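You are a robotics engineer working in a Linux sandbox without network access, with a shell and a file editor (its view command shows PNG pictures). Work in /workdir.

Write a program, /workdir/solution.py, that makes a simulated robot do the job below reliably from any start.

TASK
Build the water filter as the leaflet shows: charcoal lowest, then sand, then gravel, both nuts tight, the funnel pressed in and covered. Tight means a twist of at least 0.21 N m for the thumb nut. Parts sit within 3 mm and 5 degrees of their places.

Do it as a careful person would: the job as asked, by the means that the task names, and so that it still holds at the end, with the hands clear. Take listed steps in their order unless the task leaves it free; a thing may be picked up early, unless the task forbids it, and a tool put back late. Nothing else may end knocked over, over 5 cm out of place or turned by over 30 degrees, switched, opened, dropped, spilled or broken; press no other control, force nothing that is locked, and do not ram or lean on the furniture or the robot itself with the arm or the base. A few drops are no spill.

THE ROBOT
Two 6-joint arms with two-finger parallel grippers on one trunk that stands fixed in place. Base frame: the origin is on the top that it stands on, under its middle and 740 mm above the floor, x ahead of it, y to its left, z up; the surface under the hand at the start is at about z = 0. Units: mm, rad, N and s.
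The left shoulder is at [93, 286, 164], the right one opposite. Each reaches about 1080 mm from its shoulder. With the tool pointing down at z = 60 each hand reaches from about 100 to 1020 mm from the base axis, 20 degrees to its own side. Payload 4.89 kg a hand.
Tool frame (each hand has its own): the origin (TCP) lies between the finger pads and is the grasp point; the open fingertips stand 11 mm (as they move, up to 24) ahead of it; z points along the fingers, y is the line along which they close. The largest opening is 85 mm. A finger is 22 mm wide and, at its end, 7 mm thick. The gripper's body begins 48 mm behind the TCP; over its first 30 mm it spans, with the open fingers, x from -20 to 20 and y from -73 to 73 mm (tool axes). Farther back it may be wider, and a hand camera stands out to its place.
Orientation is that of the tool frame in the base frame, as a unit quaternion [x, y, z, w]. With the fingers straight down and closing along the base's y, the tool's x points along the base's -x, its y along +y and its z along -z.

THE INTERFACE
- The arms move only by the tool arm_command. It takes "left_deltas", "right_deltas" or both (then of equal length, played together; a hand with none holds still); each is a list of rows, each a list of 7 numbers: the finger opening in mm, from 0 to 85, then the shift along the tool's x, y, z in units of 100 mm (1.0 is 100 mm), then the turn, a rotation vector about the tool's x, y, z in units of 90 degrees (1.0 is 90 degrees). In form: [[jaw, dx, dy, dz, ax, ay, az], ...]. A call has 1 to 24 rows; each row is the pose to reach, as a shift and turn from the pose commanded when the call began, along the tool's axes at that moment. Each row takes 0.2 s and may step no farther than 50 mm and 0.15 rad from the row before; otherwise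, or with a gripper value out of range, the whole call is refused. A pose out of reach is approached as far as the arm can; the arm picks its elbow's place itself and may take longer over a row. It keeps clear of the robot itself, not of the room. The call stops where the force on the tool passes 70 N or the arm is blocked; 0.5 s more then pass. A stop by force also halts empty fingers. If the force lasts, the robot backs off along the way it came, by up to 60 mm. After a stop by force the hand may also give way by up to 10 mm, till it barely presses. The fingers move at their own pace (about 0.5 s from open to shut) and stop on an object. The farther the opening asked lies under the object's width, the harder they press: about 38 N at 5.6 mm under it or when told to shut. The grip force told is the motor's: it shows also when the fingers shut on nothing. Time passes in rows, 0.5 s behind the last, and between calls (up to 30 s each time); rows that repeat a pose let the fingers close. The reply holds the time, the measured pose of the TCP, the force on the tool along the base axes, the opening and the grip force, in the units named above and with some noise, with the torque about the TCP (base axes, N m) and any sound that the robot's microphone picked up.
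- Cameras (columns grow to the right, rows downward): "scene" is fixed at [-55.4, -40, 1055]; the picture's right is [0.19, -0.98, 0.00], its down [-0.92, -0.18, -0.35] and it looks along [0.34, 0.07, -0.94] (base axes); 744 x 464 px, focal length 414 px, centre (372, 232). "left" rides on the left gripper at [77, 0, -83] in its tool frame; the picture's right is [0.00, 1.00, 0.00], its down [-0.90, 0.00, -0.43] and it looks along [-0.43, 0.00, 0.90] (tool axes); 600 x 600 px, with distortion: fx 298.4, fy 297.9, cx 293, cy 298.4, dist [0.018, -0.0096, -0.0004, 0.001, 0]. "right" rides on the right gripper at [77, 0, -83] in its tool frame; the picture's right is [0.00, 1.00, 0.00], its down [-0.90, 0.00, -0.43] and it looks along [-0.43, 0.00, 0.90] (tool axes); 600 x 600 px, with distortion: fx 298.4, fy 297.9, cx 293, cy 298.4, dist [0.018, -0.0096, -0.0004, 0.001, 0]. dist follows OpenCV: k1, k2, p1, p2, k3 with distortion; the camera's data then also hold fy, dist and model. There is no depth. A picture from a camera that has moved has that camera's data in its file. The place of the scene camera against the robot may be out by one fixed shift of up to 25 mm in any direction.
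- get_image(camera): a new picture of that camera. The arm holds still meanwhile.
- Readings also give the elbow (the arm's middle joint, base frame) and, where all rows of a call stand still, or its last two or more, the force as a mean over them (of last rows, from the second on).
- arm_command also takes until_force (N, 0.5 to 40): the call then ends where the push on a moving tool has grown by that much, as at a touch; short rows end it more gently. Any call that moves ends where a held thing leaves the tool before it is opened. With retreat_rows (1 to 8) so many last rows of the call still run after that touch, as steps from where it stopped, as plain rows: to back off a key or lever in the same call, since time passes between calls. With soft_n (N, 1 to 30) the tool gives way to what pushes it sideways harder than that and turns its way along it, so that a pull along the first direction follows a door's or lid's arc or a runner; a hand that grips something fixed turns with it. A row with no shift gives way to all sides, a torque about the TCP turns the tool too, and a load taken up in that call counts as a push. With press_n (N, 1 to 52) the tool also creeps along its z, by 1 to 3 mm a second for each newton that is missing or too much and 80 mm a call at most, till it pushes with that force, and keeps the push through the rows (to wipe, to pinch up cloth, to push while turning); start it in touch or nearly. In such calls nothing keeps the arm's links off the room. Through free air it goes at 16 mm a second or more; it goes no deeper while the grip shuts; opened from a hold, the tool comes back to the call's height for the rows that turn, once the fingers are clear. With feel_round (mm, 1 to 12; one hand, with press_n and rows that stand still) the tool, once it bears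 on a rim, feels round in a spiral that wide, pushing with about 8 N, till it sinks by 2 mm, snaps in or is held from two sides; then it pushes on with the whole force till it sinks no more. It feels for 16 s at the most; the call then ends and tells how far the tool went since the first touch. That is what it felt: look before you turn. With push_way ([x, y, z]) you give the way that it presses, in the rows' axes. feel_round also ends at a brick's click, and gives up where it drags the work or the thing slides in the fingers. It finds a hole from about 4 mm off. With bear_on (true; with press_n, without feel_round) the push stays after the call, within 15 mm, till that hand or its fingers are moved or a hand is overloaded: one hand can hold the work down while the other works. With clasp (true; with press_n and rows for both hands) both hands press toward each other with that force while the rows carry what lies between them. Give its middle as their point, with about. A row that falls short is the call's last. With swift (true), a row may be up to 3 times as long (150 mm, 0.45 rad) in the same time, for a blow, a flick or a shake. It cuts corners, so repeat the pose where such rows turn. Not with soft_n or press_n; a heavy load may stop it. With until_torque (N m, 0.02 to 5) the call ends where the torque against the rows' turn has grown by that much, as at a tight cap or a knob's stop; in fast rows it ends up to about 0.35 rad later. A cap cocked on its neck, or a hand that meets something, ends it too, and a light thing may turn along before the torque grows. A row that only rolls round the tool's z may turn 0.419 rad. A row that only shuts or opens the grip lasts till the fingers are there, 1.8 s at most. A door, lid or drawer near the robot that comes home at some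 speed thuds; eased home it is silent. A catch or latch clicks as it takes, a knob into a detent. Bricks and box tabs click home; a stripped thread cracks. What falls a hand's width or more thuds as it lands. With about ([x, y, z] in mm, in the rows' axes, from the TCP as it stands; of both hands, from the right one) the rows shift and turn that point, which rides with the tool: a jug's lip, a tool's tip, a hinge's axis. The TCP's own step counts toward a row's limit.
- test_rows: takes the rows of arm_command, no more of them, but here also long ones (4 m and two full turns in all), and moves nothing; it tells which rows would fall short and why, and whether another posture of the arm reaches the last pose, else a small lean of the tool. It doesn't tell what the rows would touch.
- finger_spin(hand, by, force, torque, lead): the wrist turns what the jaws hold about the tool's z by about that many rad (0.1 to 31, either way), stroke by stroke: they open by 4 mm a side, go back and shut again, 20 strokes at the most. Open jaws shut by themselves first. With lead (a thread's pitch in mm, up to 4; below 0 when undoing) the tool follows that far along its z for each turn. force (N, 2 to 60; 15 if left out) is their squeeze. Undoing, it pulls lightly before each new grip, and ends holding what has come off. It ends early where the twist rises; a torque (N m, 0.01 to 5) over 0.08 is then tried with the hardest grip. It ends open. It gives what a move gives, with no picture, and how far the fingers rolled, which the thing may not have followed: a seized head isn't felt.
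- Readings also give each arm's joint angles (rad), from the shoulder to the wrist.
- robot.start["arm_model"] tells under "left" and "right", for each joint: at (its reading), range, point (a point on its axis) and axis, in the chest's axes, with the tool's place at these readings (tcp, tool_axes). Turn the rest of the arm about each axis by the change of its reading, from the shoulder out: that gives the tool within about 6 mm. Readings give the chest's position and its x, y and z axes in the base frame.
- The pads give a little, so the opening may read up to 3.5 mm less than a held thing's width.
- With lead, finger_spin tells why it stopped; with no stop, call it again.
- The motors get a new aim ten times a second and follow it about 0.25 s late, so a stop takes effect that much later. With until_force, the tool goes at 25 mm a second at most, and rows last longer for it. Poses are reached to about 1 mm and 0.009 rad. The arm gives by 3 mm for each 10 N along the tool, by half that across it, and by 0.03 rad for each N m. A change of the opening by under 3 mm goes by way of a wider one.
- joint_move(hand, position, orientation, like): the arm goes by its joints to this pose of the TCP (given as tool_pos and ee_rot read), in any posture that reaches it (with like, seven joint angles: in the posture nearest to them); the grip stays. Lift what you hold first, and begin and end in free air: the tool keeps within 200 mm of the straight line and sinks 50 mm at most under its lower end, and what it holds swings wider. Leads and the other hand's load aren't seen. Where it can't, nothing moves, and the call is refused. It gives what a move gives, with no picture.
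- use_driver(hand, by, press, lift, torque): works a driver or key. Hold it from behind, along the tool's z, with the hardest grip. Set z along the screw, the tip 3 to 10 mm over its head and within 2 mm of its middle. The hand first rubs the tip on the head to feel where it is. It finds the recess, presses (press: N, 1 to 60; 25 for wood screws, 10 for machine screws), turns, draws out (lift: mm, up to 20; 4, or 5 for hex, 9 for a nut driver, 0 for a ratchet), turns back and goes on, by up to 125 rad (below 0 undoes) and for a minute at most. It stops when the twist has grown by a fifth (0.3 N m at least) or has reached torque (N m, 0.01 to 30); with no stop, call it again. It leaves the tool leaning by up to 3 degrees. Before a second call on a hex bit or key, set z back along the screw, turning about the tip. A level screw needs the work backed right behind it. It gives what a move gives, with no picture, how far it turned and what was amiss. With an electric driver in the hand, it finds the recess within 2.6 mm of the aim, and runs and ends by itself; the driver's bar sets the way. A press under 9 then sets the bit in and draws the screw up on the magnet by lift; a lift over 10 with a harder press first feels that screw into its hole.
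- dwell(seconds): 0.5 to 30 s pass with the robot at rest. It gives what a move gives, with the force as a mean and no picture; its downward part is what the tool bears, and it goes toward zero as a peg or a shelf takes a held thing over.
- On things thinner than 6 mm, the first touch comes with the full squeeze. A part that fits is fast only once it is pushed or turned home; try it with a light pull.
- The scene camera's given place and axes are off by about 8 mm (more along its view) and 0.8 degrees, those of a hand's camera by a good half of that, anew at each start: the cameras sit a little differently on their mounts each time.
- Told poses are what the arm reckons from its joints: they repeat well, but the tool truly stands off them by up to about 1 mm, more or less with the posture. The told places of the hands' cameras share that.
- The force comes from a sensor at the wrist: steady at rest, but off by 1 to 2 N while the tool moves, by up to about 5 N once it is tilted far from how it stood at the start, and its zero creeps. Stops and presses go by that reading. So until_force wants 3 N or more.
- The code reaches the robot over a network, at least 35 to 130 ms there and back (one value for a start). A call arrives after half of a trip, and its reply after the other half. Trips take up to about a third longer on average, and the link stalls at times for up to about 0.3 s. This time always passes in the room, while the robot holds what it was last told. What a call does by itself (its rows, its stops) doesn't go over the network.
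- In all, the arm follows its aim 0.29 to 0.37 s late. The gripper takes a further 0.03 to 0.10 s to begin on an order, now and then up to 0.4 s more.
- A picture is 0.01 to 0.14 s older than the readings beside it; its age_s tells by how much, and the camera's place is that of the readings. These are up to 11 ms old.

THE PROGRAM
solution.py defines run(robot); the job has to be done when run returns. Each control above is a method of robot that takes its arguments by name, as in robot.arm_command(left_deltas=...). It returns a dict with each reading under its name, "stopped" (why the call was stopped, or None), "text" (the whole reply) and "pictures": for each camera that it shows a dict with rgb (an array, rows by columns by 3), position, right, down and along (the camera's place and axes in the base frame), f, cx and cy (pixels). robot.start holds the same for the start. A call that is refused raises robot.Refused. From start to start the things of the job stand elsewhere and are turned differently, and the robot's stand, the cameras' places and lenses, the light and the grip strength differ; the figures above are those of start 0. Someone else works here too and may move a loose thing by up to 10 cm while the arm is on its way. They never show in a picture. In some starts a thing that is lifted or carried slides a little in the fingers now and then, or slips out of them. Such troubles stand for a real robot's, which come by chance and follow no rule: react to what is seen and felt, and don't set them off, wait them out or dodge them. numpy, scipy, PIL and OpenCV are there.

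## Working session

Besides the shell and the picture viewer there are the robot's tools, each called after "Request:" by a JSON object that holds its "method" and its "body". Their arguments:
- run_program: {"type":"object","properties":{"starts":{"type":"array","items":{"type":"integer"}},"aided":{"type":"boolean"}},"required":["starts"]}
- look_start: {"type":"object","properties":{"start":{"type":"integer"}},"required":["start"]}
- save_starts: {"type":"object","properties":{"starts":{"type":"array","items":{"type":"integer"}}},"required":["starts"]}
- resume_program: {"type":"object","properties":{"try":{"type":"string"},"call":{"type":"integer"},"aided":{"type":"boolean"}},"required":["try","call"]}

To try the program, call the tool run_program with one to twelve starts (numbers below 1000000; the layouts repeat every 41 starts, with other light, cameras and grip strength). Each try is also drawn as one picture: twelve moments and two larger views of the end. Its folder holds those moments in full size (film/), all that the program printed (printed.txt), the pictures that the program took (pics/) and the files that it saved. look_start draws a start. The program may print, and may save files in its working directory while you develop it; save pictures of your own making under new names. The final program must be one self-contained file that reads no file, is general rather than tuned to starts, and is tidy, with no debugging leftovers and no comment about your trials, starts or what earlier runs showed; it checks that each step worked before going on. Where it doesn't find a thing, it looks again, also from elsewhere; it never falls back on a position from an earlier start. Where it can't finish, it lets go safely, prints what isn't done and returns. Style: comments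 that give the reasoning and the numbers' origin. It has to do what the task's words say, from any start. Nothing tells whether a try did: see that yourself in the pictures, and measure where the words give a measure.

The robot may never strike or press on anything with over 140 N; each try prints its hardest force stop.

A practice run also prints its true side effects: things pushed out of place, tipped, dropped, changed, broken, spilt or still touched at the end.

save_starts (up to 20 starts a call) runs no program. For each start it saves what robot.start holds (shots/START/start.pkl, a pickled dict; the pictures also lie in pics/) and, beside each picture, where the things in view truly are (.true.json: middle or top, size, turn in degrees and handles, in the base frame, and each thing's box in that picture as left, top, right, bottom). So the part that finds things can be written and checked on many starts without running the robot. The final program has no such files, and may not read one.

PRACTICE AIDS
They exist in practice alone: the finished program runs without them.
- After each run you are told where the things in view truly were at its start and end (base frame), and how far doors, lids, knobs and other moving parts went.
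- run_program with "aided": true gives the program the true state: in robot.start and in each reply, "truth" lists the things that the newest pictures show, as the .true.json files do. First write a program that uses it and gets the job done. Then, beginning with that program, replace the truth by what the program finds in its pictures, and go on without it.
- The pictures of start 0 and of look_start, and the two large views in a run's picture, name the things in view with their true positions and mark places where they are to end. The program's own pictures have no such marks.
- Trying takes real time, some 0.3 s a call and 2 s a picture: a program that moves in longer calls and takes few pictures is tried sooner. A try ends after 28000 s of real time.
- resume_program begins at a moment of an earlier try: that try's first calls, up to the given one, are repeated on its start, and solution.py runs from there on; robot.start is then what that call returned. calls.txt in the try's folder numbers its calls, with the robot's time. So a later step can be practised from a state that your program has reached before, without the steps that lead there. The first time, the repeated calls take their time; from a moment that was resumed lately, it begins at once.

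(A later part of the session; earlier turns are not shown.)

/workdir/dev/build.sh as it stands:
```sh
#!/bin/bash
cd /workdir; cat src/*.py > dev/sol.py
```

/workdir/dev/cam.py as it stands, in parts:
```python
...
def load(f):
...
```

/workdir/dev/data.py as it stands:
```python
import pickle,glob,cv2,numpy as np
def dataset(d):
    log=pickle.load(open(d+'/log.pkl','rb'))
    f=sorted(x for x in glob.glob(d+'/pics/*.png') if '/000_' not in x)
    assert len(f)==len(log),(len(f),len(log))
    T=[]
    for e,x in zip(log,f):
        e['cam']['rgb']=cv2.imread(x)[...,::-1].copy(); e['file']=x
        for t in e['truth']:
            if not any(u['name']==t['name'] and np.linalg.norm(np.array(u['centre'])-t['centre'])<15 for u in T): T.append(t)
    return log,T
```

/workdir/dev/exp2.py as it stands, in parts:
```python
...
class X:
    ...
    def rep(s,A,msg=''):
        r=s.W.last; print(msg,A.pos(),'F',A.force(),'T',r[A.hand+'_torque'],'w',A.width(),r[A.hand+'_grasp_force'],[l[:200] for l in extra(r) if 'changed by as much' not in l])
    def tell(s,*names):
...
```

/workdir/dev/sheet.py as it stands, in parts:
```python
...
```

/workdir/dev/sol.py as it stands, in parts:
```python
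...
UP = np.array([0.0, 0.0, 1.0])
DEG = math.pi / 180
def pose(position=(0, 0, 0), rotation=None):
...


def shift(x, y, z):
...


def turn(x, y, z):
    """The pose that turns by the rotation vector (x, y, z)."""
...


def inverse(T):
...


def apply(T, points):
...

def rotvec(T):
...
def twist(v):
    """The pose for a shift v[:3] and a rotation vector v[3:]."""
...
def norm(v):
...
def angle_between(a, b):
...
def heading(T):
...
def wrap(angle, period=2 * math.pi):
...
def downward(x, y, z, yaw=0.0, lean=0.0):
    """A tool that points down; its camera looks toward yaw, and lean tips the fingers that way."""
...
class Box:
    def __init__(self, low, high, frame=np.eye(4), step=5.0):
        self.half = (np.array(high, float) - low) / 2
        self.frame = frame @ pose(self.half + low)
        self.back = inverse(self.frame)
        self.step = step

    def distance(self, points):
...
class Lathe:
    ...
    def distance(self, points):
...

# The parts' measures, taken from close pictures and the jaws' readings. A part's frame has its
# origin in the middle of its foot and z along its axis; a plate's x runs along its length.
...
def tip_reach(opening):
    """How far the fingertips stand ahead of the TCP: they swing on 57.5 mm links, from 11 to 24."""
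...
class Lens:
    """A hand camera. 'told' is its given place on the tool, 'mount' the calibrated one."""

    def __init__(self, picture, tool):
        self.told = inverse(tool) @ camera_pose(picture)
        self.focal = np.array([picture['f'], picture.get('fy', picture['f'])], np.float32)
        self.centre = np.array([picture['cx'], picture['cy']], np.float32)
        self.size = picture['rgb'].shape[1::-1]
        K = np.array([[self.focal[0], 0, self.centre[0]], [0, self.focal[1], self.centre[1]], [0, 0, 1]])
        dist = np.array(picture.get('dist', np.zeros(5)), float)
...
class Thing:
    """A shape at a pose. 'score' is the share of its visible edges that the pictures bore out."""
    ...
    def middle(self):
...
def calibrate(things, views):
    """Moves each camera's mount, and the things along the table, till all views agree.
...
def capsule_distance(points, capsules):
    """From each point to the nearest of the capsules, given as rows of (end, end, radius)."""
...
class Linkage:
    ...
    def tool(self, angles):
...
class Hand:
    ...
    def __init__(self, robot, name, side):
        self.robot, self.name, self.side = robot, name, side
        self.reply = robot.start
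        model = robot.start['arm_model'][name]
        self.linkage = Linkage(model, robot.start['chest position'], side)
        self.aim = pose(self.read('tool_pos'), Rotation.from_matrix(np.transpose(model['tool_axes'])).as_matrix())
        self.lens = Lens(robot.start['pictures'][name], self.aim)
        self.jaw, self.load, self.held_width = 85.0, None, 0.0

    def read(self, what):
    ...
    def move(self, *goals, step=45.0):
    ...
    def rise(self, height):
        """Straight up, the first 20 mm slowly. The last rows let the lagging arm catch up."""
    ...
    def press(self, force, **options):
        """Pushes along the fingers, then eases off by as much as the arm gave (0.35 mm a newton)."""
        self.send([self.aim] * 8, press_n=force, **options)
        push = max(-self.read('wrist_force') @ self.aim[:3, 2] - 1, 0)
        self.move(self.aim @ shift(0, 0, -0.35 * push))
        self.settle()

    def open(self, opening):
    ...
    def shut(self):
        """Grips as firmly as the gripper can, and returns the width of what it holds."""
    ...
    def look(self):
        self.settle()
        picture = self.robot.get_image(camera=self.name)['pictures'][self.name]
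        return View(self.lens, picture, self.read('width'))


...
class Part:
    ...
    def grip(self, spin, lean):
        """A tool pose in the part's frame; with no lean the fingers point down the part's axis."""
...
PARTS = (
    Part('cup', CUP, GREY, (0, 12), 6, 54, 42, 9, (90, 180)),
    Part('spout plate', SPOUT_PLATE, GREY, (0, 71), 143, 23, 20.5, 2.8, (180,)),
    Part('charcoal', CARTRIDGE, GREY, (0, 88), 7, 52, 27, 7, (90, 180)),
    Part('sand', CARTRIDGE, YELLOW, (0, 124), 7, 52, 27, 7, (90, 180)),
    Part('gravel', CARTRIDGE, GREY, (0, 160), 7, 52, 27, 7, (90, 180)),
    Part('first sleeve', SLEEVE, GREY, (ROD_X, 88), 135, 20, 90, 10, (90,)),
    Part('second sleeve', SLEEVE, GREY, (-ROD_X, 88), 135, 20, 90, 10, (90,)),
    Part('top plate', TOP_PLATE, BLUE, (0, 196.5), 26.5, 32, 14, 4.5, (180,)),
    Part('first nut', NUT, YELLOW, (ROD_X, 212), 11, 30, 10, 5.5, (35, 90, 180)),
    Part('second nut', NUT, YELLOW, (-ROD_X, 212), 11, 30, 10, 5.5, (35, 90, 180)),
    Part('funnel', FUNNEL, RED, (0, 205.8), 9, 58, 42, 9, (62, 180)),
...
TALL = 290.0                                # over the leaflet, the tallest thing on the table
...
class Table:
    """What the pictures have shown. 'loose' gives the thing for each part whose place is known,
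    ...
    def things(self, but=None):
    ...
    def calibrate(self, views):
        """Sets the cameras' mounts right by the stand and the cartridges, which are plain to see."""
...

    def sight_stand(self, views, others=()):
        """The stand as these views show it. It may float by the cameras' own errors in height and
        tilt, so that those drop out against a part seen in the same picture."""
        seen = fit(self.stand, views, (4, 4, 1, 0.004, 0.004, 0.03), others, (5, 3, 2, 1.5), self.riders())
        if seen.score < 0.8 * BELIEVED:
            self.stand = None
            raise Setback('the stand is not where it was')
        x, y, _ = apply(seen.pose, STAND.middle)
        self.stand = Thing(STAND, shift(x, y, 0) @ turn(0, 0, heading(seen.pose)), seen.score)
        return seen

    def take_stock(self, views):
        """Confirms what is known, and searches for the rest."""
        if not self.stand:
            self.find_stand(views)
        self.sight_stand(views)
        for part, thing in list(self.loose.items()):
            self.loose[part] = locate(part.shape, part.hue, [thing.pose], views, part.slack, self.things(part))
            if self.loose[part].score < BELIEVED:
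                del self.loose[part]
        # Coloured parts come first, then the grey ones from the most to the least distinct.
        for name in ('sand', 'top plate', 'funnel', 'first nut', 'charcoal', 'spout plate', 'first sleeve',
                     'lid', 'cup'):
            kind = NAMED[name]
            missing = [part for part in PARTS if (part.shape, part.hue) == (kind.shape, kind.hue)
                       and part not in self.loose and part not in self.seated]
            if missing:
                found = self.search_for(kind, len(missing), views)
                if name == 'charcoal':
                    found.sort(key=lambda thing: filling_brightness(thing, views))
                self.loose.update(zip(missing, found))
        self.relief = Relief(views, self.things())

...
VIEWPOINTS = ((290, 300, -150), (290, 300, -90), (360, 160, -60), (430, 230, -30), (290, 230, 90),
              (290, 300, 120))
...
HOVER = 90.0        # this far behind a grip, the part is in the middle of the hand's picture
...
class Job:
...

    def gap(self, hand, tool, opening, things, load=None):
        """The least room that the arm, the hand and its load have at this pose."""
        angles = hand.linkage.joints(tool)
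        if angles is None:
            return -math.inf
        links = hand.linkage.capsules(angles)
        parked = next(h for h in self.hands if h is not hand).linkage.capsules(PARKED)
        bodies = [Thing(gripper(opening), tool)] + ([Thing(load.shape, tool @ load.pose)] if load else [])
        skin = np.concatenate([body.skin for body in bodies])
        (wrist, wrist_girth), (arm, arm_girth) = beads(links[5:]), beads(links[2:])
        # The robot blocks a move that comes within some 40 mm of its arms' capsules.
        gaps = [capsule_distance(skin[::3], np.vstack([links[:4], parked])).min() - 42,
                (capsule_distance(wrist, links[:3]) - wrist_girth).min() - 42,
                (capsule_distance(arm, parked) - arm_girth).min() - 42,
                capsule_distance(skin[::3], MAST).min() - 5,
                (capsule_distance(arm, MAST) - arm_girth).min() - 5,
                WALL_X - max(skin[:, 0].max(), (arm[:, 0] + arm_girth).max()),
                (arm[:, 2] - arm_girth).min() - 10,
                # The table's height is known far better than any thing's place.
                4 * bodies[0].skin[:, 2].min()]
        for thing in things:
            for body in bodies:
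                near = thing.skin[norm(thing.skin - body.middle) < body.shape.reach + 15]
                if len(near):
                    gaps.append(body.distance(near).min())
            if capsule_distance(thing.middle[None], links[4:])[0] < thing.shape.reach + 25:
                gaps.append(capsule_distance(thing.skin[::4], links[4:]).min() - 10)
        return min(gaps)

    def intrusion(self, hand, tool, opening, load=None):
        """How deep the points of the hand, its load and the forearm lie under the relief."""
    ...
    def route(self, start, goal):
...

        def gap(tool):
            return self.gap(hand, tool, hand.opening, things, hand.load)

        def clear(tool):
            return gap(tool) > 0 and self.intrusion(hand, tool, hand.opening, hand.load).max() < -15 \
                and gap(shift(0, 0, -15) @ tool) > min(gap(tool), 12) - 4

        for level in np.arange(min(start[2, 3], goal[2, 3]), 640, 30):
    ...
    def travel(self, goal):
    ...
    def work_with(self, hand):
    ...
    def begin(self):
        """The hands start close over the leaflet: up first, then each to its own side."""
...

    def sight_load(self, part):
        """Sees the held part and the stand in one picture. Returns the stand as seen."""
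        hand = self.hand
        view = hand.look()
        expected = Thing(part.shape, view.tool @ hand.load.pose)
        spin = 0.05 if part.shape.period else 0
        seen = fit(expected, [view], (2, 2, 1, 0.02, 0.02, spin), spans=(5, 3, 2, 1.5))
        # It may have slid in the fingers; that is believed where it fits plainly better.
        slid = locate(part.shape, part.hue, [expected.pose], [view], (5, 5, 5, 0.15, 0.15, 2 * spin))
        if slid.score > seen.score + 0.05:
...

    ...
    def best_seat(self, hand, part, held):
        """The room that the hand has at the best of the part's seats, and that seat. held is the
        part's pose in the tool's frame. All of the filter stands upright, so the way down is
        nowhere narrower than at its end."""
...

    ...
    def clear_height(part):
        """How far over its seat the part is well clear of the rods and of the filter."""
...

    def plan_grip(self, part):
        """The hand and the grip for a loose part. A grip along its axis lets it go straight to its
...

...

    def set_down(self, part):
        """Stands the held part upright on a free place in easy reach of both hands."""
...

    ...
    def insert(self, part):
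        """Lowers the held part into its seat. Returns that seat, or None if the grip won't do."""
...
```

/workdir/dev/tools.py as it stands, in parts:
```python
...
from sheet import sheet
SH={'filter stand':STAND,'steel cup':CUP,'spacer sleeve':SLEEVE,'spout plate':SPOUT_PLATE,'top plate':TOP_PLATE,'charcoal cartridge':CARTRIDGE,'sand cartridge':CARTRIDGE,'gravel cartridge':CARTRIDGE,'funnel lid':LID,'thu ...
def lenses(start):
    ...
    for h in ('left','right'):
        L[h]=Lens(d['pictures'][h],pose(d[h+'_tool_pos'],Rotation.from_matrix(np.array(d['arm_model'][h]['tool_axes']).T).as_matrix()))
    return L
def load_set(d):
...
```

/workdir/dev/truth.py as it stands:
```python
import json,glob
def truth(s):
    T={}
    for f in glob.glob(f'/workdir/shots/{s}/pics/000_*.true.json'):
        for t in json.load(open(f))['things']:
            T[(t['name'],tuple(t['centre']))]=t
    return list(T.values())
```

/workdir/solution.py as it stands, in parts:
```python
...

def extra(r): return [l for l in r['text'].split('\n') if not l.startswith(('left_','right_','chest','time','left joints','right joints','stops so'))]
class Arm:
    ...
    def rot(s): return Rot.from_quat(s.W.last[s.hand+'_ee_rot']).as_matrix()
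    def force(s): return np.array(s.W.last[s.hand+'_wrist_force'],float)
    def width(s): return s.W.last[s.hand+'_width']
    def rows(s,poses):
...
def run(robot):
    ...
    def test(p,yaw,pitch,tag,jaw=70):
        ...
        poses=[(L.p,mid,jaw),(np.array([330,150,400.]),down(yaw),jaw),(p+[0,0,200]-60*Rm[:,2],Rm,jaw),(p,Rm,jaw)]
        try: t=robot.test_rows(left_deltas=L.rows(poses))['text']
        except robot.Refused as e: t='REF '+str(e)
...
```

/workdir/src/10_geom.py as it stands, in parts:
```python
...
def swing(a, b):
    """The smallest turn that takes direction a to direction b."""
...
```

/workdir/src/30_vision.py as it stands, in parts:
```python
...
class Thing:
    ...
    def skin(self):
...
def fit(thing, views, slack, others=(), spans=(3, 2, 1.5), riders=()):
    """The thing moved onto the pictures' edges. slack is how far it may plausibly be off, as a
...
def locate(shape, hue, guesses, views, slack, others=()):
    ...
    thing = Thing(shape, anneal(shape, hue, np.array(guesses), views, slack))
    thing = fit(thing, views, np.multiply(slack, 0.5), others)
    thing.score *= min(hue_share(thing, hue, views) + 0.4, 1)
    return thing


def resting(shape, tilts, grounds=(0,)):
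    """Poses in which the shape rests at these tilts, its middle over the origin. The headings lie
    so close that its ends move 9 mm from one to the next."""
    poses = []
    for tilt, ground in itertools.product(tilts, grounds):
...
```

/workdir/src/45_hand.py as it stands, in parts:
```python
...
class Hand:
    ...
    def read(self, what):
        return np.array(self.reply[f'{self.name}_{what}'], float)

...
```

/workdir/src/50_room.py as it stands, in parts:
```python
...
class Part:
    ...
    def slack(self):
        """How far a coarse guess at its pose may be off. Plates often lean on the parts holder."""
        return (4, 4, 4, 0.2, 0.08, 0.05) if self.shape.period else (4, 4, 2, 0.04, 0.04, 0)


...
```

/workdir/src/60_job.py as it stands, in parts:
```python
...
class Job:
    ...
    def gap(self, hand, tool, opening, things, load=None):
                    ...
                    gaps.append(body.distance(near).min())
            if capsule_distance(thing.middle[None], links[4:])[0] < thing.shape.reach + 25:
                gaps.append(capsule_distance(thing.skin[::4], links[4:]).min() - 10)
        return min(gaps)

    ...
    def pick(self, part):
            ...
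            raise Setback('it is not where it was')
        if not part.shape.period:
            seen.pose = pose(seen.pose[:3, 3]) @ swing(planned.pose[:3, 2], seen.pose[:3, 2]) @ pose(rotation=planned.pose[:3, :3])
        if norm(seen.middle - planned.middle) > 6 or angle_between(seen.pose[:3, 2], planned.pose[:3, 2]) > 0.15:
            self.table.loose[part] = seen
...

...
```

```bash
cd /workdir; python3 - <<'E'
p='src/60_job.py'; s=open(p).read()
s=s.replace('''    def gap(self, hand, tool, opening, things, load=None):
        """The least room that the arm, the hand and its load have at this pose."""''','''    def gap(self, hand, tool, opening, things, load=None, margin=0):
        """The least room that the arm, the hand and its load have at this pose, beyond a margin
        round the things."""''')
s=s.replace("gaps.append(body.distance(near).min())","gaps.append(body.distance(near).min() - margin)")
s=s.replace("body.shape.reach + 15]","body.shape.reach + 20]")
s=s.replace('''        def gap(tool):
            return self.gap(hand, tool, hand.opening, things, hand.load)

        def clear(tool):
            return gap(tool) > 0 and self.intrusion(hand, tool, hand.opening, hand.load).max() < -15 \\
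                and gap(shift(0, 0, -15) @ tool) > min(gap(tool), 12) - 4
''','''        def clear(tool):
            return (self.gap(hand, tool, hand.opening, things, hand.load, margin=15) > 0
                    and self.intrusion(hand, tool, hand.opening, hand.load).max() < -15)
''')
open(p,'w').write(s)
E
cat > dev/wrap.py <<'E'


# ===== dev wrapper =====
import pickle, sys, time, traceback, builtins
np.set_printoptions(precision=1, suppress=True, linewidth=200)
LOG = []; TXT = []; G = {'t': 0, 'truth': [], 'job': None, 'tag': ''}
TN = {'cup':'steel cup','spout plate':'spout plate','charcoal':'charcoal cartridge','sand':'sand cartridge','gravel':'gravel cartridge','first sleeve':'spacer sleeve','second sleeve':'spacer sleeve','top plate':'top plate','first nut':'thumb nut','second nut':'thumb nut','funnel':'funnel','lid':'funnel lid','stand':'filter stand'}
def say(*a):
    TXT.append(f"{G['t']:6.1f} " + ' '.join(map(str, a)))
def flush():
    open('log.txt', 'w').write('\n'.join(TXT) + '\n'); pickle.dump(LOG, open('log.pkl', 'wb'))
def print(*a):
    say('PRINT', *a); builtins.print(f"{G['t']:.0f}", *a)
def vs(name, thing):
    T = [t for t in G['truth'] if t['name'] == TN[name]]
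    s = f"{name} {thing.score:.2f} at {thing.middle} tilt {thing.tilt/DEG:.1f}"
    if T:
        t = min(T, key=lambda t: norm(thing.middle - t['centre']))
        s += f" | err {thing.middle - t['centre']} true tilt {t['tilt']}"
        if thing.shape.period: s += f" dyaw {wrap(heading(thing.pose) - t['yaw']*DEG, math.pi)/DEG:.1f}"
    return s
class Spy:
    def __init__(s, r): s.r = r; s.start = r.start; s.Refused = r.Refused
    def __getattr__(s, n):
        f = getattr(s.r, n)
        def call(**k):
            r = f(**k); G['t'] = r.get('time_s', G['t'])
            if n == 'get_image':
                p = r['pictures'][k['camera']]; G['truth'] = r.get('truth', []); j = G['job']; h = j.hand
                LOG.append(dict(t=G['t'], tag=G['tag'], hand=k['camera'], cam={a: b for a, b in p.items() if a != 'rgb'}, truth=G['truth'], width=float(h.read('width')),
                    told=h.lens.told, mount=h.lens.mount, load=h.load and h.load.pose, stand=j.table.stand and j.table.stand.pose,
                    loose={q.name: t.pose for q, t in j.table.loose.items()}, seated={q.name: t for q, t in j.table.seated.items()}))
            else:
                ex = [l[:170] for l in r['text'].split('\n') if not l.startswith(('left', 'right', 'chest', 'time', 'stops so'))]
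                if ex or k.get('press_n'):
                    h = k.get('hand') or ('left' if 'left_deltas' in k else 'right' if 'right_deltas' in k else G['job'].hand.name)
                    say('   ', n, {a: b for a, b in k.items() if 'deltas' not in a}, r[h + '_tool_pos'], 'F', r[h + '_wrist_force'], 'w', r[h + '_width'], [e.replace('the force on the tool changed by as much as was asked', 'TOUCH').split('; the commanded')[0] for e in ex])
            return r
        return call
def hook(cls, name, before=None, after=None):
    f = getattr(cls, name)
    def g(self, *a, **k):
        if before: before(self, *a)
        t = time.process_time(); r = f(self, *a, **k)
        if after: after(self, r, time.process_time() - t, *a)
        return r
    setattr(cls, name, g)
def tag(n):
    def b(self, *a):
        G['tag'] = n + ':' + (a[0].name if a and hasattr(a[0], 'name') else ''); say(G['tag'], 'pic', len(LOG)); flush()
    return b
for n in ('survey', 'pick', 'insert', 'inspect', 'tighten', 'set_down', 'recover'): hook(Job, n, tag(n))
def stock(self, r, dt, views):
    G['truth'] = [t for e in LOG[-len(views):] for t in e['truth']]
    say('stock cpu', round(dt), vs('stand', self.stand))
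    for p, t in self.loose.items(): say('     ', vs(p.name, t))
hook(Table, 'take_stock', None, stock)
hook(Table, 'calibrate', None, lambda s, r, dt, v: say('calibrate cpu', round(dt), [(inverse(h.lens.told) @ h.lens.mount)[:3, 3] for h in G['job'].hands]))
hook(Table, 'sight_stand', None, lambda s, r, dt, *a: say('    ', vs('stand', r)))
hook(Job, 'plan_grip', None, lambda s, r, dt, p: say('   grip', r[0].name, 'spin', round(heading(r[1] @ turn(0, math.pi, 0)) / DEG), 'lean', round(angle_between(r[1][:3, 2], -UP) / DEG), 'cpu', round(dt, 1)))
hook(Job, 'route', None, lambda s, r, dt, *a: say('   route', r and round(max(p[2, 3] for p in r)), 'to', a[1][:3, 3], 'cpu', round(dt, 1)) if not r or dt > 3 or s.hand.load else None)
hook(Job, 'sight_load', None, lambda s, r, dt, p: say('     load', vs(p.name, Thing(p.shape, s.hand.measured @ s.hand.load.pose, s.hand.load.score)), 'in hand', apply(s.hand.load.pose, (0, 0, p.pinch)) - (0, 0, tip_reach(p.width) - p.depth), 'lean', round(angle_between(s.hand.load.pose[:3, 2], -UP) / DEG, 1)))
hook(Job, 'inspect', None, lambda s, r, dt, p, seat: say('     off', r[:3, 3], round(angle_between(r[:3, 2], UP) / DEG, 1), vs(p.name, Thing(p.shape, s.table.stand.pose @ seat))))
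hook(Hand, 'shut', None, lambda s, r, dt: say('     shut', r, s.read('grasp_force'), s.read('tool_pos'), 'F', s.read('wrist_force')))
_locate = locate
def locate(shape, hue, guesses, views, slack, others=()):
    r = _locate(shape, hue, guesses, views, slack, others)
    if G['tag'].startswith('pick') and len(views) == 1: say('     hover', vs(G['tag'][5:], r))
    return r
hook(Job, '__init__', None, lambda s, *a: G.update(job=s))
_run = run
def run(robot):
    try: _run(Spy(robot))
    except Exception: print(traceback.format_exc()[-900:])
    say('end'); flush()
E
cat > dev/mk.sh <<'E'
#!/bin/bash
# dev build: solution + wrapper (+ optional extra file)
cd /workdir; dev/build.sh; cat dev/sol.py dev/wrap.py $1 > solution.py; python3 -m pyflakes dev/sol.py 2>/dev/null; python3 -c "import ast;ast.parse(open('solution.py').read())"
E
chmod +x dev/mk.sh; dev/mk.sh
cat > dev/fake.py <<'E'
"""Offline robot: kinematics only; survey pictures come from an old dataset."""
from tools import *
import sol
class Fake:
    class Refused(Exception): pass
    def __init__(s,start):
        s.start=pickle.load(open(f'/workdir/shots/{start}/start.pkl','rb')); s.r={k:v for k,v in s.start.items()}; s.t=0
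        s.T={h:pose(s.r[h+'_tool_pos'],Rotation.from_quat(s.r[h+'_ee_rot']).as_matrix()) for h in('left','right')}; s.trace=[]
    def arm_command(s,left_deltas=None,right_deltas=None,**k):
        h='left' if left_deltas else 'right'; rows=left_deltas or right_deltas; T0=prev=s.T[h]; assert 1<=len(rows)<=24
        for r in rows:
            T=T0@twist(np.r_[np.array(r[1:4])*100,np.array(r[4:])*math.pi/2]); d=inverse(prev)@T
            assert norm(d[:3,3])<=50 and norm(rotvec(d))<=0.15 and 0<=r[0]<=85,(d,r); prev=T; s.trace.append((h,T))
        s.T[h]=T; s.t+=0.2*len(rows)+0.5
        s.r=dict(s.r,stopped=None,text='',**{h+'_tool_pos':T[:3,3],h+'_ee_rot':Rotation.from_matrix(T[:3,:3]).as_quat(),h+'_width':max(rows[-1][0],s.__dict__.get('w',0))}); return s.r
    def dwell(s,seconds): s.t+=seconds; return s.r
E
cat > dev/t8.py <<'E'
from fake import *
np.set_printoptions(precision=1,suppress=True,linewidth=200)
for st in map(int,sys.argv[1:]):
    R=Fake(st); J=Job(R); t0=time.time(); J.begin(); print('begin',R.t,time.time()-t0)
    for hand in J.hands:
        J.work_with(hand)
        for x,y,yaw in VIEWPOINTS:
            n=len(R.trace); t=R.t; J.travel(downward(x, hand.side * y, 330, hand.side * yaw * DEG, -0.25)); print(hand.name,x,y,yaw,round(R.t-t,1),max(T[2,3] for h,T in R.trace[n:]).round(),J.gap(hand,hand.aim,85,[]).round())
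    print('survey',R.t,time.time()-t0)
    L,V,T=load_set(f'runs/010_start{st}'); S=[v for v in V if v.tag=='survey']
    t0=time.time(); J.table.calibrate(S); print('cal',time.time()-t0); J.table.take_stock(S); print('stock',time.time()-t0)
    for p,f in J.table.loose.items():
        t=min(T,key=lambda t:np.hypot(*(f.middle[:2]-t['centre'][:2]))); print('   ',p.name,'%.2f'%f.score,t['name'],(f.middle-t['centre']).round(1),'tilt',round(f.tilt/DEG),t['tilt'])
    cv2.imwrite(f'view/relief{st}.png',cv2.resize(cv2.applyColorMap((J.table.relief.heights*255/TALL).astype(np.uint8)[::-1,::-1],cv2.COLORMAP_JET),None,fx=5,fy=5,interpolation=0))
    for p in PARTS:
        if p not in J.table.loose: continue
        t0=time.time(); hand,grip=J.plan_grip(p); t1=time.time()-t0; J.work_with(hand); hand.jaw=p.width+14; tool=J.table.loose[p].pose@grip
        g=J.gap(hand,tool,round(p.width+14),J.table.things(p))
        J.travel(tool@shift(0,0,-HOVER)); hand.move(tool); R.w=p.width; hand.shut(); del J.table.loose[p]; hand.load=Thing(p.shape,inverse(grip)); hand.rise(35)
        gap,seat=J.best_seat(hand,p,hand.load.pose); n=len(R.trace)
        if seat is not None: J.travel(J.table.stand.pose@shift(0,0,J.clear_height(p))@seat@inverse(hand.load.pose))
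        print(p.name,hand.name,'lean',round(angle_between(grip[:3,2],-UP)/DEG),'gap',round(g,1),'seat gap',round(gap,1),'yaw',round(heading(inverse(J.table.stand.pose)@hand.aim)/DEG),'top',max(T[2,3] for h,T in R.trace[n-1:]).round(),'cpu',round(t1,1),round(time.time()-t0,1))
        R.w=0; hand.open(p.width+8); J.table.seated[p]=seat
E
python3 dev/t8.py 0
```

```text
Traceback (most recent call last):
  File "/workdir/dev/t8.py", line 1, in <module>
    from fake import *
  File "/workdir/dev/fake.py", line 2, in <module>
    from tools import *
  File "/workdir/dev/tools.py", line 6, in <module>
    SH={'filter stand':STAND,'steel cup':CUP,'spacer sleeve':SLEEVE,'spout plate':SPOUT_PLATE,'top plate':TOP_PLATE,'charcoal cartridge':CARTRIDGE,'sand cartridge':CARTRIDGE,'gravel cartridge':CARTRIDGE,'funnel lid':LID,'thumb nut':NUT,'funnel':FUNNEL,'parts holder':HOLDER,'leaflet':LEAFLET}
                                                                                                                                                                                                                                                                           ^^^^^^
NameError: name 'HOLDER' is not defined. Did you mean: 'HOVER'?
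```

```bash
cd /workdir; sed -i "s/,'parts holder':HOLDER,'leaflet':LEAFLET//" dev/tools.py; python3 dev/t8.py 0
```

```text
begin 12.400000000000002 0.08910012245178223
left 290 300 -150 5.6 400.0 104.0
left 290 300 -90 3.1 330.0 104.0
left 360 160 -60 2.5 338.0 104.0
left 430 230 -30 2.1 330.0 104.0
left 290 230 90 4.5 342.0 104.0
left 290 300 120 2.1 331.0 101.0
right 290 300 -150 11.9 476.0 104.0
right 290 300 -90 3.1 330.0 104.0
right 360 160 -60 2.5 338.0 104.0
right 430 230 -30 2.1 330.0 104.0
right 290 230 90 4.5 342.0 104.0
right 290 300 120 2.1 331.0 101.0
survey 64.90000000000002 0.6616904735565186
cal 14.503913402557373
stock 37.44509696960449
    sand 0.70 sand cartridge [-1.5 -0.2 -1.1] tilt 1 0
    top plate 0.78 top plate [-1.3 -0.  -0.9] tilt 0 0
    funnel 0.62 funnel [-1.8  0.5  0.4] tilt 62 62
    first nut 0.65 thumb nut [-0.6 -0.7 -0.7] tilt 5 0
    second nut 0.52 thumb nut [-1.  -0.6  0. ] tilt 5 0
    charcoal 0.67 charcoal cartridge [-1.4 -0.7  0.1] tilt 2 0
    gravel 0.59 gravel cartridge [-1.5 -0.1 -0.8] tilt 1 0
    spout plate 0.78 spout plate [-2.1  0.6  0.4] tilt 0 0
    first sleeve 0.48 spacer sleeve [-1.5  0.7  0.3] tilt 0 0
    second sleeve 0.48 spacer sleeve [-2.3  5.4  1.1] tilt 5 0
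    lid 0.68 funnel lid [-0.8 -0.1 -1. ] tilt 3 0
    cup 0.49 steel cup [-1.4 -0.6  0.6] tilt 3 0
cup left lean 0 gap 66.9 seat gap 2.1 yaw 120 top 304.0 cpu 0.6 2.3
spout plate left lean 0 gap 55.1 seat gap 12.3 yaw 45 top 371.0 cpu 0.6 1.5
charcoal left lean 0 gap 25.2 seat gap 14.2 yaw 135 top 292.0 cpu 0.6 1.1
sand left lean 0 gap 13.7 seat gap 15.7 yaw 135 top 292.0 cpu 0.5 1.1
gravel left lean 0 gap 14.2 seat gap 16.3 yaw 135 top 292.0 cpu 0.7 1.0
first sleeve left lean 0 gap 14.5 seat gap 10.1 yaw 150 top 356.0 cpu 0.6 0.9
second sleeve left lean 0 gap 104.0 seat gap 10.1 yaw 150 top 356.0 cpu 0.6 0.9
top plate left lean 0 gap 37.9 seat gap 9.4 yaw 135 top 284.0 cpu 1.4 1.6
first nut left lean 0 gap 17.5 seat gap 12.9 yaw 135 top 281.0 cpu 1.0 1.3
second nut right lean 0 gap 16.9 seat gap 12.9 yaw -150 top 280.0 cpu 0.5 1.5
funnel right lean 62 gap 46.5 seat gap 17.3 yaw -150 top 421.0 cpu 0.7 1.6
lid right lean 0 gap 18.7 seat gap 6.2 yaw -165 top 324.0 cpu 0.5 1.0
```

```bash
cd /workdir; python3 - <<'E'
p='src/60_job.py'; s=open(p).read()
s=s.replace('''            if capsule_distance(thing.middle[None], links[4:])[0] < thing.shape.reach + 25:
                gaps.append(capsule_distance(thing.skin[::4], links[4:]).min() - 10)''','''            if capsule_distance(thing.middle[None], links[4:7])[0] < thing.shape.reach + 25:
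                gaps.append(capsule_distance(thing.skin[::4], links[4:7]).min() - 10)''')
s=s.replace('''        if not part.shape.period:
            seen.pose = pose(seen.pose[:3, 3]) @ swing(planned.pose[:3, 2], seen.pose[:3, 2]) @ pose(rotation=planned.pose[:3, :3])
''','')
open(p,'w').write(s)
p='src/30_vision.py'; s=open(p).read()
s=s.replace('''    thing = fit(thing, views, np.multiply(slack, 0.5), others)
    thing.score *=''','''    thing = fit(thing, views, np.multiply(slack, 0.5), others)
    if not shape.period and slack[3]:
        # A round thing shows no turn about its axis, and a small tilt only faintly: it keeps the
        # guessed turn, and the guessed tilt too unless another fits plainly better.
        kept = pose(thing.middle) @ pose(rotation=guesses[0][:3, :3]) @ pose(-shape.middle)
        tilted = pose(thing.middle) @ swing(kept[:3, 2], thing.pose[:3, 2]) @ pose(-thing.middle) @ kept
        kept = fit(Thing(shape, kept), views, (*np.multiply(slack[:3], 0.5), 0, 0, 0), others)
        thing = kept if kept.score > thing.score - 0.05 else Thing(shape, tilted, thing.score)
    thing.score *=''')
open(p,'w').write(s)
p='src/50_room.py'; s=open(p).read()
s=s.replace("else (4, 4, 2, 0.04, 0.04, 0)","else (4, 4, 2, 0.08, 0.08, 0)")
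open(p,'w').write(s)
E
dev/mk.sh; python3 dev/t8.py 22 | tail -26
```

```text
cal 13.704724550247192
stock 38.05002546310425
    sand 0.62 sand cartridge [-0.7  0.5 -1.4] tilt 0 0
    top plate 0.66 top plate [ 0.8  1.  -2.5] tilt 1 0
    funnel 0.73 funnel [-0.2  0.2 -0.1] tilt 0 0
    first nut 0.70 thumb nut [-0.6  0.3 -0.6] tilt 0 0
    second nut 0.66 thumb nut [-0.   1.2 -1.7] tilt 0 0
    charcoal 0.76 charcoal cartridge [-0.9  0.6 -1.5] tilt 0 0
    gravel 0.62 gravel cartridge [-0.3 -0.2 -0.4] tilt 0 0
    spout plate 0.64 spout plate [ 0.4  0.7 -2.6] tilt 30 29
    first sleeve 0.59 spacer sleeve [ 1.9  0.4 -2. ] tilt 0 0
    second sleeve 0.55 spacer sleeve [ 1.4 -0.4 -2. ] tilt 0 0
    lid 0.71 funnel lid [-0.8  1.  -3. ] tilt 0 0
    cup 0.63 steel cup [-0.3  0.5 -1. ] tilt 0 0
cup right lean 0 gap 26.3 seat gap 12.2 yaw 135 top 304.0 cpu 0.6 1.0
spout plate left lean 0 gap 20.1 seat gap 13.1 yaw 135 top 293.0 cpu 0.6 1.3
charcoal left lean 0 gap 10.5 seat gap 14.2 yaw 45 top 292.0 cpu 0.4 0.9
sand left lean 0 gap 25.7 seat gap 15.7 yaw 45 top 292.0 cpu 0.6 0.9
gravel left lean 0 gap 18.1 seat gap 16.3 yaw 45 top 292.0 cpu 0.9 1.2
first sleeve left lean 0 gap 14.8 seat gap 10.1 yaw 30 top 355.0 cpu 0.6 0.9
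second sleeve left lean 0 gap 80.6 seat gap 10.1 yaw 30 top 358.0 cpu 0.6 0.9
top plate left lean 0 gap 20.5 seat gap 9.4 yaw 120 top 284.0 cpu 0.9 1.2
first nut left lean 0 gap 11.1 seat gap 12.9 yaw 45 top 279.0 cpu 0.6 1.0
second nut right lean 0 gap 19.8 seat gap 12.9 yaw 135 top 334.0 cpu 0.6 1.7
funnel right lean 0 gap 13.1 seat gap 19.4 yaw 135 top 303.0 cpu 1.0 1.3
lid right lean 0 gap 47.3 seat gap 6.2 yaw 135 top 324.0 cpu 0.6 1.1
```

View /workdir/view/relief0.png

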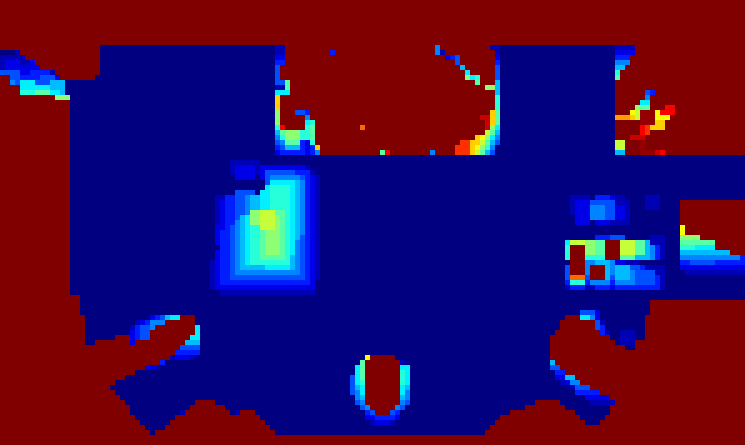

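Request:
{"method": "run_program", "body": {"starts": [0,2,12,22], "aided": true}}

```text
start 0: the program ran to its end; ended at 21 s after 10 calls; force stops 0; side effects: none; picture: runs/012_start0/film.png
truly, at the start (base frame, mm): filter stand middle [360.0, -70.0, 111.0], turned 9.0 degrees; steel cup middle [106.0, -199.0, 26.0], turned 48.0 degrees; spacer sleeve middle [398.0, 300.0, 59.0], turned -91.0 degrees; spacer sleeve middle [397.0, 250.0, 59.0], turned -91.0 degrees; spout plate middle [369.0, 432.0, 12.0], turned -7.0 degrees; top plate middle [352.0, 50.0, 10.0], turned -174.0 degrees; charcoal cartridge middle [131.0, -50.0, 22.0], turned 39.0 degrees; sand cartridge middle [125.0, 43.0, 22.0], turned -179.0 degrees; gravel cartridge middle [220.0, -142.0, 22.0], turned -23.0 degrees; funnel lid middle [273.0, -237.0, 14.0], turned -163.0 degrees; thumb nut middle [207.0, -56.0, 8.0], turned -70.0 degrees; thumb nut middle [381.0, -254.0, 8.0], turned -178.0 degrees; funnel middle [272.0, 372.0, 22.0], turned 64.0 degrees; leaflet middle [564.0, -10.0, 133.0], turned -90.0 degrees; red fuse middle [347.0, -390.0, 23.0], turned -90.0 degrees
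truly, at the end (base frame, mm): filter stand middle [360.0, -70.0, 111.0], turned 9.0 degrees; steel cup middle [106.0, -199.0, 26.0], turned 48.0 degrees; spacer sleeve middle [398.0, 300.0, 59.0], turned -91.0 degrees; spacer sleeve middle [397.0, 250.0, 59.0], turned -91.0 degrees; spout plate middle [369.0, 432.0, 12.0], turned -7.0 degrees; top plate middle [352.0, 50.0, 10.0], turned -174.0 degrees; charcoal cartridge middle [131.0, -50.0, 22.0], turned 39.0 degrees; sand cartridge middle [125.0, 43.0, 22.0], turned -179.0 degrees; gravel cartridge middle [220.0, -142.0, 22.0], turned -23.0 degrees; funnel lid middle [273.0, -237.0, 14.0], turned -163.0 degrees; thumb nut middle [207.0, -56.0, 8.0], turned -70.0 degrees; thumb nut middle [381.0, -254.0, 8.0], turned -178.0 degrees; funnel middle [272.0, 372.0, 22.0], turned 64.0 degrees; parts holder middle [312.0, 232.0, 14.0], turned -91.0 degrees
21 solution.py", line 1499, in run
    try: _run(Spy(robot))
         ~~~~^^^^^^^^^^^^
  File "solution.py", line 1423, in run
    if not job.install(part):
           ~~~~~~~~~~~^^^^^^
  File "solution.py", line 1412, in install
    self.build_in(part)
    ~~~~~~~~~~~~~^^^^^^
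  File "solution.py", line 1378, in build_in
    self.survey()
    ~~~~~~~~~~~^^
  File "solution.py", line 1470, in g
    t = time.process_time(); r = f(self, *a, **k)
                                 ~^^^^^^^^^^^^^^^
  File "solution.py", line 1194, in survey
    views.append(hand.look())
                 ~~~~~~~~~^^
  File "solution.py", line 896, in look
    return View(self.lens, picture, self.read('width'))
  File "solution.py", line 365, in __init__
    self.lens, self.opening = lens, round(opening)
                                    ~~~~~^^^^^^^^^
TypeError: type numpy.ndarray doesn't define __round__ method

start 2: the program ran to its end; ended at 23 s after 10 calls; force stops 0; side effects: none; picture: runs/012_start2/film.png
truly, at the start (base frame, mm): filter stand middle [325.0, 17.0, 111.0], turned 90.0 degrees; steel cup middle [180.0, -6.0, 26.0], turned -77.0 degrees; spacer sleeve middle [465.0, 313.0, 59.0], turned -90.0 degrees; spacer sleeve middle [465.0, 263.0, 59.0], turned -90.0 degrees; spout plate middle [355.0, 397.0, 12.0], turned -44.0 degrees; top plate middle [182.0, 262.0, 10.0], turned -70.0 degrees; charcoal cartridge middle [437.0, 68.0, 22.0], turned -54.0 degrees; sand cartridge middle [445.0, -68.0, 22.0], turned -162.0 degrees; gravel cartridge middle [329.0, -177.0, 22.0], turned -176.0 degrees; funnel lid middle [408.0, -257.0, 14.0], turned -176.0 degrees; thumb nut middle [416.0, -179.0, 8.0], turned -168.0 degrees; thumb nut middle [275.0, -270.0, 8.0], turned 50.0 degrees; funnel middle [376.0, 234.0, 31.0], turned -2.0 degrees; leaflet middle [614.0, -10.0, 133.0], turned -90.0 degrees; parts holder middle [381.0, 243.0, 14.0], turned -90.0 degrees
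truly, at the end (base frame, mm): filter stand middle [325.0, 17.0, 111.0], turned 90.0 degrees; steel cup middle [180.0, -6.0, 26.0], turned -77.0 degrees; spacer sleeve middle [465.0, 313.0, 59.0], turned -90.0 degrees; spacer sleeve middle [465.0, 263.0, 59.0], turned -90.0 degrees; spout plate middle [355.0, 397.0, 12.0], turned -44.0 degrees; top plate middle [182.0, 262.0, 10.0], turned -70.0 degrees; charcoal cartridge middle [437.0, 68.0, 22.0], turned -54.0 degrees; sand cartridge middle [445.0, -68.0, 22.0], turned -162.0 degrees; gravel cartridge middle [329.0, -177.0, 22.0], turned -176.0 degrees; funnel lid middle [408.0, -257.0, 14.0], turned -176.0 degrees; thumb nut middle [416.0, -179.0, 8.0], turned -168.0 degrees; thumb nut middle [275.0, -270.0, 8.0], turned 50.0 degrees; funnel middle [376.0, 234.0, 31.0], turned -2.0 degrees; parts holder middle [381.0, 243.0, 14.0], turned -90.0 degrees
22 solution.py", line 1499, in run
    try: _run(Spy(robot))
         ~~~~^^^^^^^^^^^^
  File "solution.py", line 1423, in run
    if not job.install(part):
           ~~~~~~~~~~~^^^^^^
  File "solution.py", line 1412, in install
    self.build_in(part)
    ~~~~~~~~~~~~~^^^^^^
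  File "solution.py", line 1378, in build_in
    self.survey()
    ~~~~~~~~~~~^^
  File "solution.py", line 1470, in g
    t = time.process_time(); r = f(self, *a, **k)
                                 ~^^^^^^^^^^^^^^^
  File "solution.py", line 1194, in survey
    views.append(hand.look())
                 ~~~~~~~~~^^
  File "solution.py", line 896, in look
    return View(self.lens, picture, self.read('width'))
  File "solution.py", line 365, in __init__
    self.lens, self.opening = lens, round(opening)
                                    ~~~~~^^^^^^^^^
TypeError: type numpy.ndarray doesn't define __round__ method

start 12: the program ran to its end; ended at 21 s after 10 calls; force stops 0; side effects: none; picture: runs/012_start12/film.png
truly, at the start (base frame, mm): filter stand middle [325.0, -151.0, 111.0], turned 17.0 degrees; steel cup middle [101.0, -217.0, 26.0], turned 121.0 degrees; spacer sleeve middle [422.0, 261.0, 59.0], turned -83.0 degrees; spacer sleeve middle [428.0, 211.0, 59.0], turned -83.0 degrees; spout plate middle [320.0, 258.0, 17.0], turned 3.0 degrees; top plate middle [406.0, 98.0, 19.0], turned -170.0 degrees; charcoal cartridge middle [137.0, -38.0, 22.0], turned 150.0 degrees; sand cartridge middle [391.0, -408.0, 22.0], turned 171.0 degrees; gravel cartridge middle [260.0, -319.0, 22.0], turned 3.0 degrees; thumb nut middle [497.0, -452.0, 8.0], turned -94.0 degrees; thumb nut middle [320.0, -16.0, 8.0], turned -111.0 degrees; funnel middle [232.0, 15.0, 26.0], turned -1.0 degrees; leaflet middle [606.0, -146.0, 133.0], turned -87.0 degrees; red fuse middle [397.0, -490.0, 23.0], turned -90.0 degrees; blue fuse middle [397.0, -526.0, 23.0], turned -90.0 degrees; yellow fuse middle [397.0, -562.0, 23.0], turned -90.0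 degrees
truly, at the end (base frame, mm): filter stand middle [325.0, -151.0, 111.0], turned 17.0 degrees; steel cup middle [101.0, -217.0, 26.0], turned 121.0 degrees; spacer sleeve middle [422.0, 261.0, 59.0], turned -83.0 degrees; spacer sleeve middle [428.0, 211.0, 59.0], turned -83.0 degrees; spout plate middle [320.0, 258.0, 17.0], turned 3.0 degrees; top plate middle [406.0, 98.0, 19.0], turned -170.0 degrees; charcoal cartridge middle [137.0, -38.0, 22.0], turned 150.0 degrees; sand cartridge middle [391.0, -408.0, 22.0], turned 171.0 degrees; gravel cartridge middle [260.0, -319.0, 22.0], turned 3.0 degrees; funnel lid middle [179.0, -330.0, 14.0], turned -104.0 degrees; thumb nut middle [497.0, -452.0, 8.0], turned -94.0 degrees; thumb nut middle [320.0, -16.0, 8.0], turned -111.0 degrees; funnel middle [232.0, 15.0, 26.0], turned -1.0 degrees; parts holder middle [346.0, 181.0, 14.0], turned -83.0 degrees
21 solution.py", line 1499, in run
    try: _run(Spy(robot))
         ~~~~^^^^^^^^^^^^
  File "solution.py", line 1423, in run
    if not job.install(part):
           ~~~~~~~~~~~^^^^^^
  File "solution.py", line 1412, in install
    self.build_in(part)
    ~~~~~~~~~~~~~^^^^^^
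  File "solution.py", line 1378, in build_in
    self.survey()
    ~~~~~~~~~~~^^
  File "solution.py", line 1470, in g
    t = time.process_time(); r = f(self, *a, **k)
                                 ~^^^^^^^^^^^^^^^
  File "solution.py", line 1194, in survey
    views.append(hand.look())
                 ~~~~~~~~~^^
  File "solution.py", line 896, in look
    return View(self.lens, picture, self.read('width'))
  File "solution.py", line 365, in __init__
    self.lens, self.opening = lens, round(opening)
                                    ~~~~~^^^^^^^^^
TypeError: type numpy.ndarray doesn't define __round__ method

start 22: the program ran to its end; ended at 22 s after 10 calls; force stops 0; side effects: none; picture: runs/012_start22/film.png
truly, at the start (base frame, mm): filter stand middle [272.0, -39.0, 111.0], turned 82.0 degrees; steel cup middle [292.0, -270.0, 26.0], turned -5.0 degrees; spacer sleeve middle [291.0, 316.0, 59.0], turned -72.0 degrees; spacer sleeve middle [307.0, 269.0, 59.0], turned -72.0 degrees; spout plate middle [124.0, 183.0, 18.0], turned 111.0 degrees; top plate middle [237.0, 224.0, 27.0], turned -72.0 degrees; charcoal cartridge middle [152.0, -252.0, 22.0], turned 172.0 degrees; sand cartridge middle [136.0, -106.0, 22.0], turned 105.0 degrees; gravel cartridge middle [391.0, -30.0, 22.0], turned 111.0 degrees; funnel lid middle [377.0, -302.0, 14.0], turned -74.0 degrees; thumb nut middle [503.0, -272.0, 8.0], turned -101.0 degrees; thumb nut middle [63.0, -93.0, 8.0], turned 6.0 degrees; funnel middle [333.0, -173.0, 26.0], turned 83.0 degrees; leaflet middle [549.0, -13.0, 133.0], turned -92.0 degrees; leaflet middle [567.0, -728.0, 133.0], turned -91.0 degrees; blue fuse middle [347.0, -476.0, 23.0], turned -90.0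 degrees
truly, at the end (base frame, mm): filter stand middle [272.0, -39.0, 111.0], turned 82.0 degrees; steel cup middle [292.0, -270.0, 26.0], turned -5.0 degrees; spacer sleeve middle [291.0, 316.0, 59.0], turned -72.0 degrees; spacer sleeve middle [307.0, 269.0, 59.0], turned -72.0 degrees; spout plate middle [124.0, 183.0, 18.0], turned 111.0 degrees; top plate middle [237.0, 224.0, 27.0], turned -72.0 degrees; charcoal cartridge middle [152.0, -252.0, 22.0], turned 172.0 degrees; sand cartridge middle [136.0, -106.0, 22.0], turned 105.0 degrees; gravel cartridge middle [391.0, -30.0, 22.0], turned 111.0 degrees; funnel lid middle [377.0, -302.0, 14.0], turned -74.0 degrees; thumb nut middle [503.0, -272.0, 8.0], turned -101.0 degrees; thumb nut middle [63.0, -93.0, 8.0], turned 6.0 degrees; funnel middle [333.0, -173.0, 26.0], turned 83.0 degrees; parts holder middle [232.0, 223.0, 14.0], turned -72.0 degrees
22 solution.py", line 1499, in run
    try: _run(Spy(robot))
         ~~~~^^^^^^^^^^^^
  File "solution.py", line 1423, in run
    if not job.install(part):
           ~~~~~~~~~~~^^^^^^
  File "solution.py", line 1412, in install
    self.build_in(part)
    ~~~~~~~~~~~~~^^^^^^
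  File "solution.py", line 1378, in build_in
    self.survey()
    ~~~~~~~~~~~^^
  File "solution.py", line 1470, in g
    t = time.process_time(); r = f(self, *a, **k)
                                 ~^^^^^^^^^^^^^^^
  File "solution.py", line 1194, in survey
    views.append(hand.look())
                 ~~~~~~~~~^^
  File "solution.py", line 896, in look
    return View(self.lens, picture, self.read('width'))
  File "solution.py", line 365, in __init__
    self.lens, self.opening = lens, round(opening)
                                    ~~~~~^^^^^^^^^
TypeError: type numpy.ndarray doesn't define __round__ method
```

```bash
cd /workdir; python3 - <<'E'
p='src/45_hand.py'; s=open(p).read()
s=s.replace("""        return np.array(self.reply[f'{self.name}_{what}'], float)""","""        return np.float64(self.reply[f'{self.name}_{what}'])""")
open(p,'w').write(s)
p='dev/wrap.py'; s=open(p).read()
s=s.replace("except Exception: print(traceback.format_exc()[-900:])","except Exception as e: say(traceback.format_exc()); print('CRASH', repr(e)[:100])")
open(p,'w').write(s)
E
dev/mk.sh
cat > dev/smoke.py <<'E'
"""Runs solution.py offline with canned pictures and a vision that believes its priors."""
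import sys,os; sys.path.insert(0,'/workdir'); 
from fake import *
import solution as S
from truth import truth
os.chdir('/tmp'); st=int(sys.argv[1]) if len(sys.argv)>1 else 0
class F2(Fake):
    def get_image(s,camera):
        p=dict(s.start['pictures'][camera]); h=[h for h in S.G['job'].hands if h.name==camera][0]; C=s.T[camera]@h.lens.told
        p.update(position=C[:3,3],right=C[:3,0],down=C[:3,1],along=C[:3,2]); return dict(pictures={camera:p})
    def arm_command(s,**k):
        rows=k.get('left_deltas') or k.get('right_deltas'); s.w=S.NAMED[S.G['tag'].split(':')[1]].width if rows[-1][0]==0 else 0
        r=Fake.arm_command(s,**k); r['time_s']=s.t; return r
    def finger_spin(s,**k): return dict(s.r,text='rose to the torque')
L,V,T=load_set(f'/workdir/runs/010_start{st}'); SV=[v for v in V if v.tag=='survey']
tb=Table(); tb.calibrate(SV); tb.take_stock(SV)
def stock(self,views):
    if not self.loose and not self.seated:
        self.stand=S.Thing(S.STAND,tb.stand.pose); self.loose={S.NAMED[p.name]:S.Thing(S.NAMED[p.name].shape,t.pose) for p,t in tb.loose.items()}; self.relief.heights=tb.relief.heights
S.Table.take_stock=stock; S.Table.calibrate=lambda *a:None
S.fit=lambda thing,*a,**k:S.Thing(thing.shape,thing.pose,0.6)
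S.run(F2(st)); print(open('log.txt').read()[-2500:])
E
python3 dev/smoke.py 0
```

```text
129 spout plate: it has moved a little
135 spout plate: it has moved a little
141 spout plate: it has moved a little
145 spout plate: no hand can grip it where it lies
146 spout plate: no hand can grip it where it lies
148 spout plate: no hand can grip it where it lies
148 Not done: spout plate, charcoal, sand, gravel, first sleeve, second sleeve, top plate, first nut, second nut, funnel, lid
5 lean 0 cpu 0.5
 128.8     arm_command {} [367.1 432.7 168.9] F [0.0, 0.0, 0.0] w 37.0 ['']
 129.5     arm_command {} [367.1 432.7 132.9] F [0.0, 0.0, 0.0] w 37.0 ['']
 129.5     dwell {'seconds': 0.6} [367.1 432.7 132.9] F [0.0, 0.0, 0.0] w 37.0 ['']
 129.5      hover spout plate 0.60 at [360.9 418.4  17.1] tilt 7.8
 129.5 PRINT spout plate: it has moved a little
 129.5 recover:spout plate pic 17
 130.8     arm_command {} [367.1 432.7 132.9] F [0.0, 0.0, 0.0] w 31.0 ['']
 132.9     arm_command {} [367.1 432.7 330. ] F [0.0, 0.0, 0.0] w 31.0 ['']
 132.9 pick:spout plate pic 17
 132.9    grip left spin -135 lean 0 cpu 0.4
 135.2     arm_command {} [374.7 427.2 136.4] F [0.0, 0.0, 0.0] w 37.0 ['']
 135.2     dwell {'seconds': 0.6} [374.7 427.2 136.4] F [0.0, 0.0, 0.0] w 37.0 ['']
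 135.2      hover spout plate 0.60 at [356.  407.7   7.1] tilt 37.1
 135.2 PRINT spout plate: it has moved a little
 135.2 recover:spout plate pic 18
 136.5     arm_command {} [374.7 427.2 136.4] F [0.0, 0.0, 0.0] w 31.0 ['']
 138.6     arm_command {} [374.6 427.1 330. ] F [0.0, 0.0, 0.0] w 31.0 ['']
 138.6 pick:spout plate pic 18
 138.6    grip left spin -120 lean 0 cpu 0.2
 141.1     arm_command {} [416.3 448.3 103.1] F [0.0, 0.0, 0.0] w 37.0 ['']
 141.1     dwell {'seconds': 0.6} [416.3 448.3 103.1] F [0.0, 0.0, 0.0] w 37.0 ['']
 141.1      hover spout plate 0.60 at [354.3 405.7  12.1] tilt 77.7
 141.1 PRINT spout plate: it has moved a little
 141.1 recover:spout plate pic 19
 142.4     arm_command {} [416.3 448.3 103.1] F [0.0, 0.0, 0.0] w 31.0 ['']
 144.7     arm_command {} [416.2 448.3 330. ] F [0.0, 0.0, 0.0] w 31.0 ['']
 144.7 pick:spout plate pic 19
 144.7 PRINT spout plate: no hand can grip it where it lies
 144.7 recover:spout plate pic 19
 145.4     arm_command {} [416.2 448.3 330. ] F [0.0, 0.0, 0.0] w 31.0 ['']
 146.5     arm_command {} [416.2 448.3 331. ] F [0.0, 0.0, 0.0] w 31.0 ['']
 146.5 pick:spout plate pic 19
 146.5 PRINT spout plate: no hand can grip it where it lies
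 146.5 recover:spout plate pic 19
 147.2     arm_command {} [416.2 448.3 331. ] F [0.0, 0.0, 0.0] w 31.0 ['']
 148.3     arm_command {} [416.2 448.3 332. ] F [0.0, 0.0, 0.0] w 31.0 ['']
 148.3 pick:spout plate pic 19
 148.3 PRINT spout plate: no hand can grip it where it lies
 148.3 PRINT Not done: spout plate, charcoal, sand, gravel, first sleeve, second sleeve, top plate, first nut, second nut, funnel, lid
 153.6     arm_command {} [-179.7  720.2  475.7] F [0.0, 0.0, 0.0] w 31.0 ['']
 153.6 end
```

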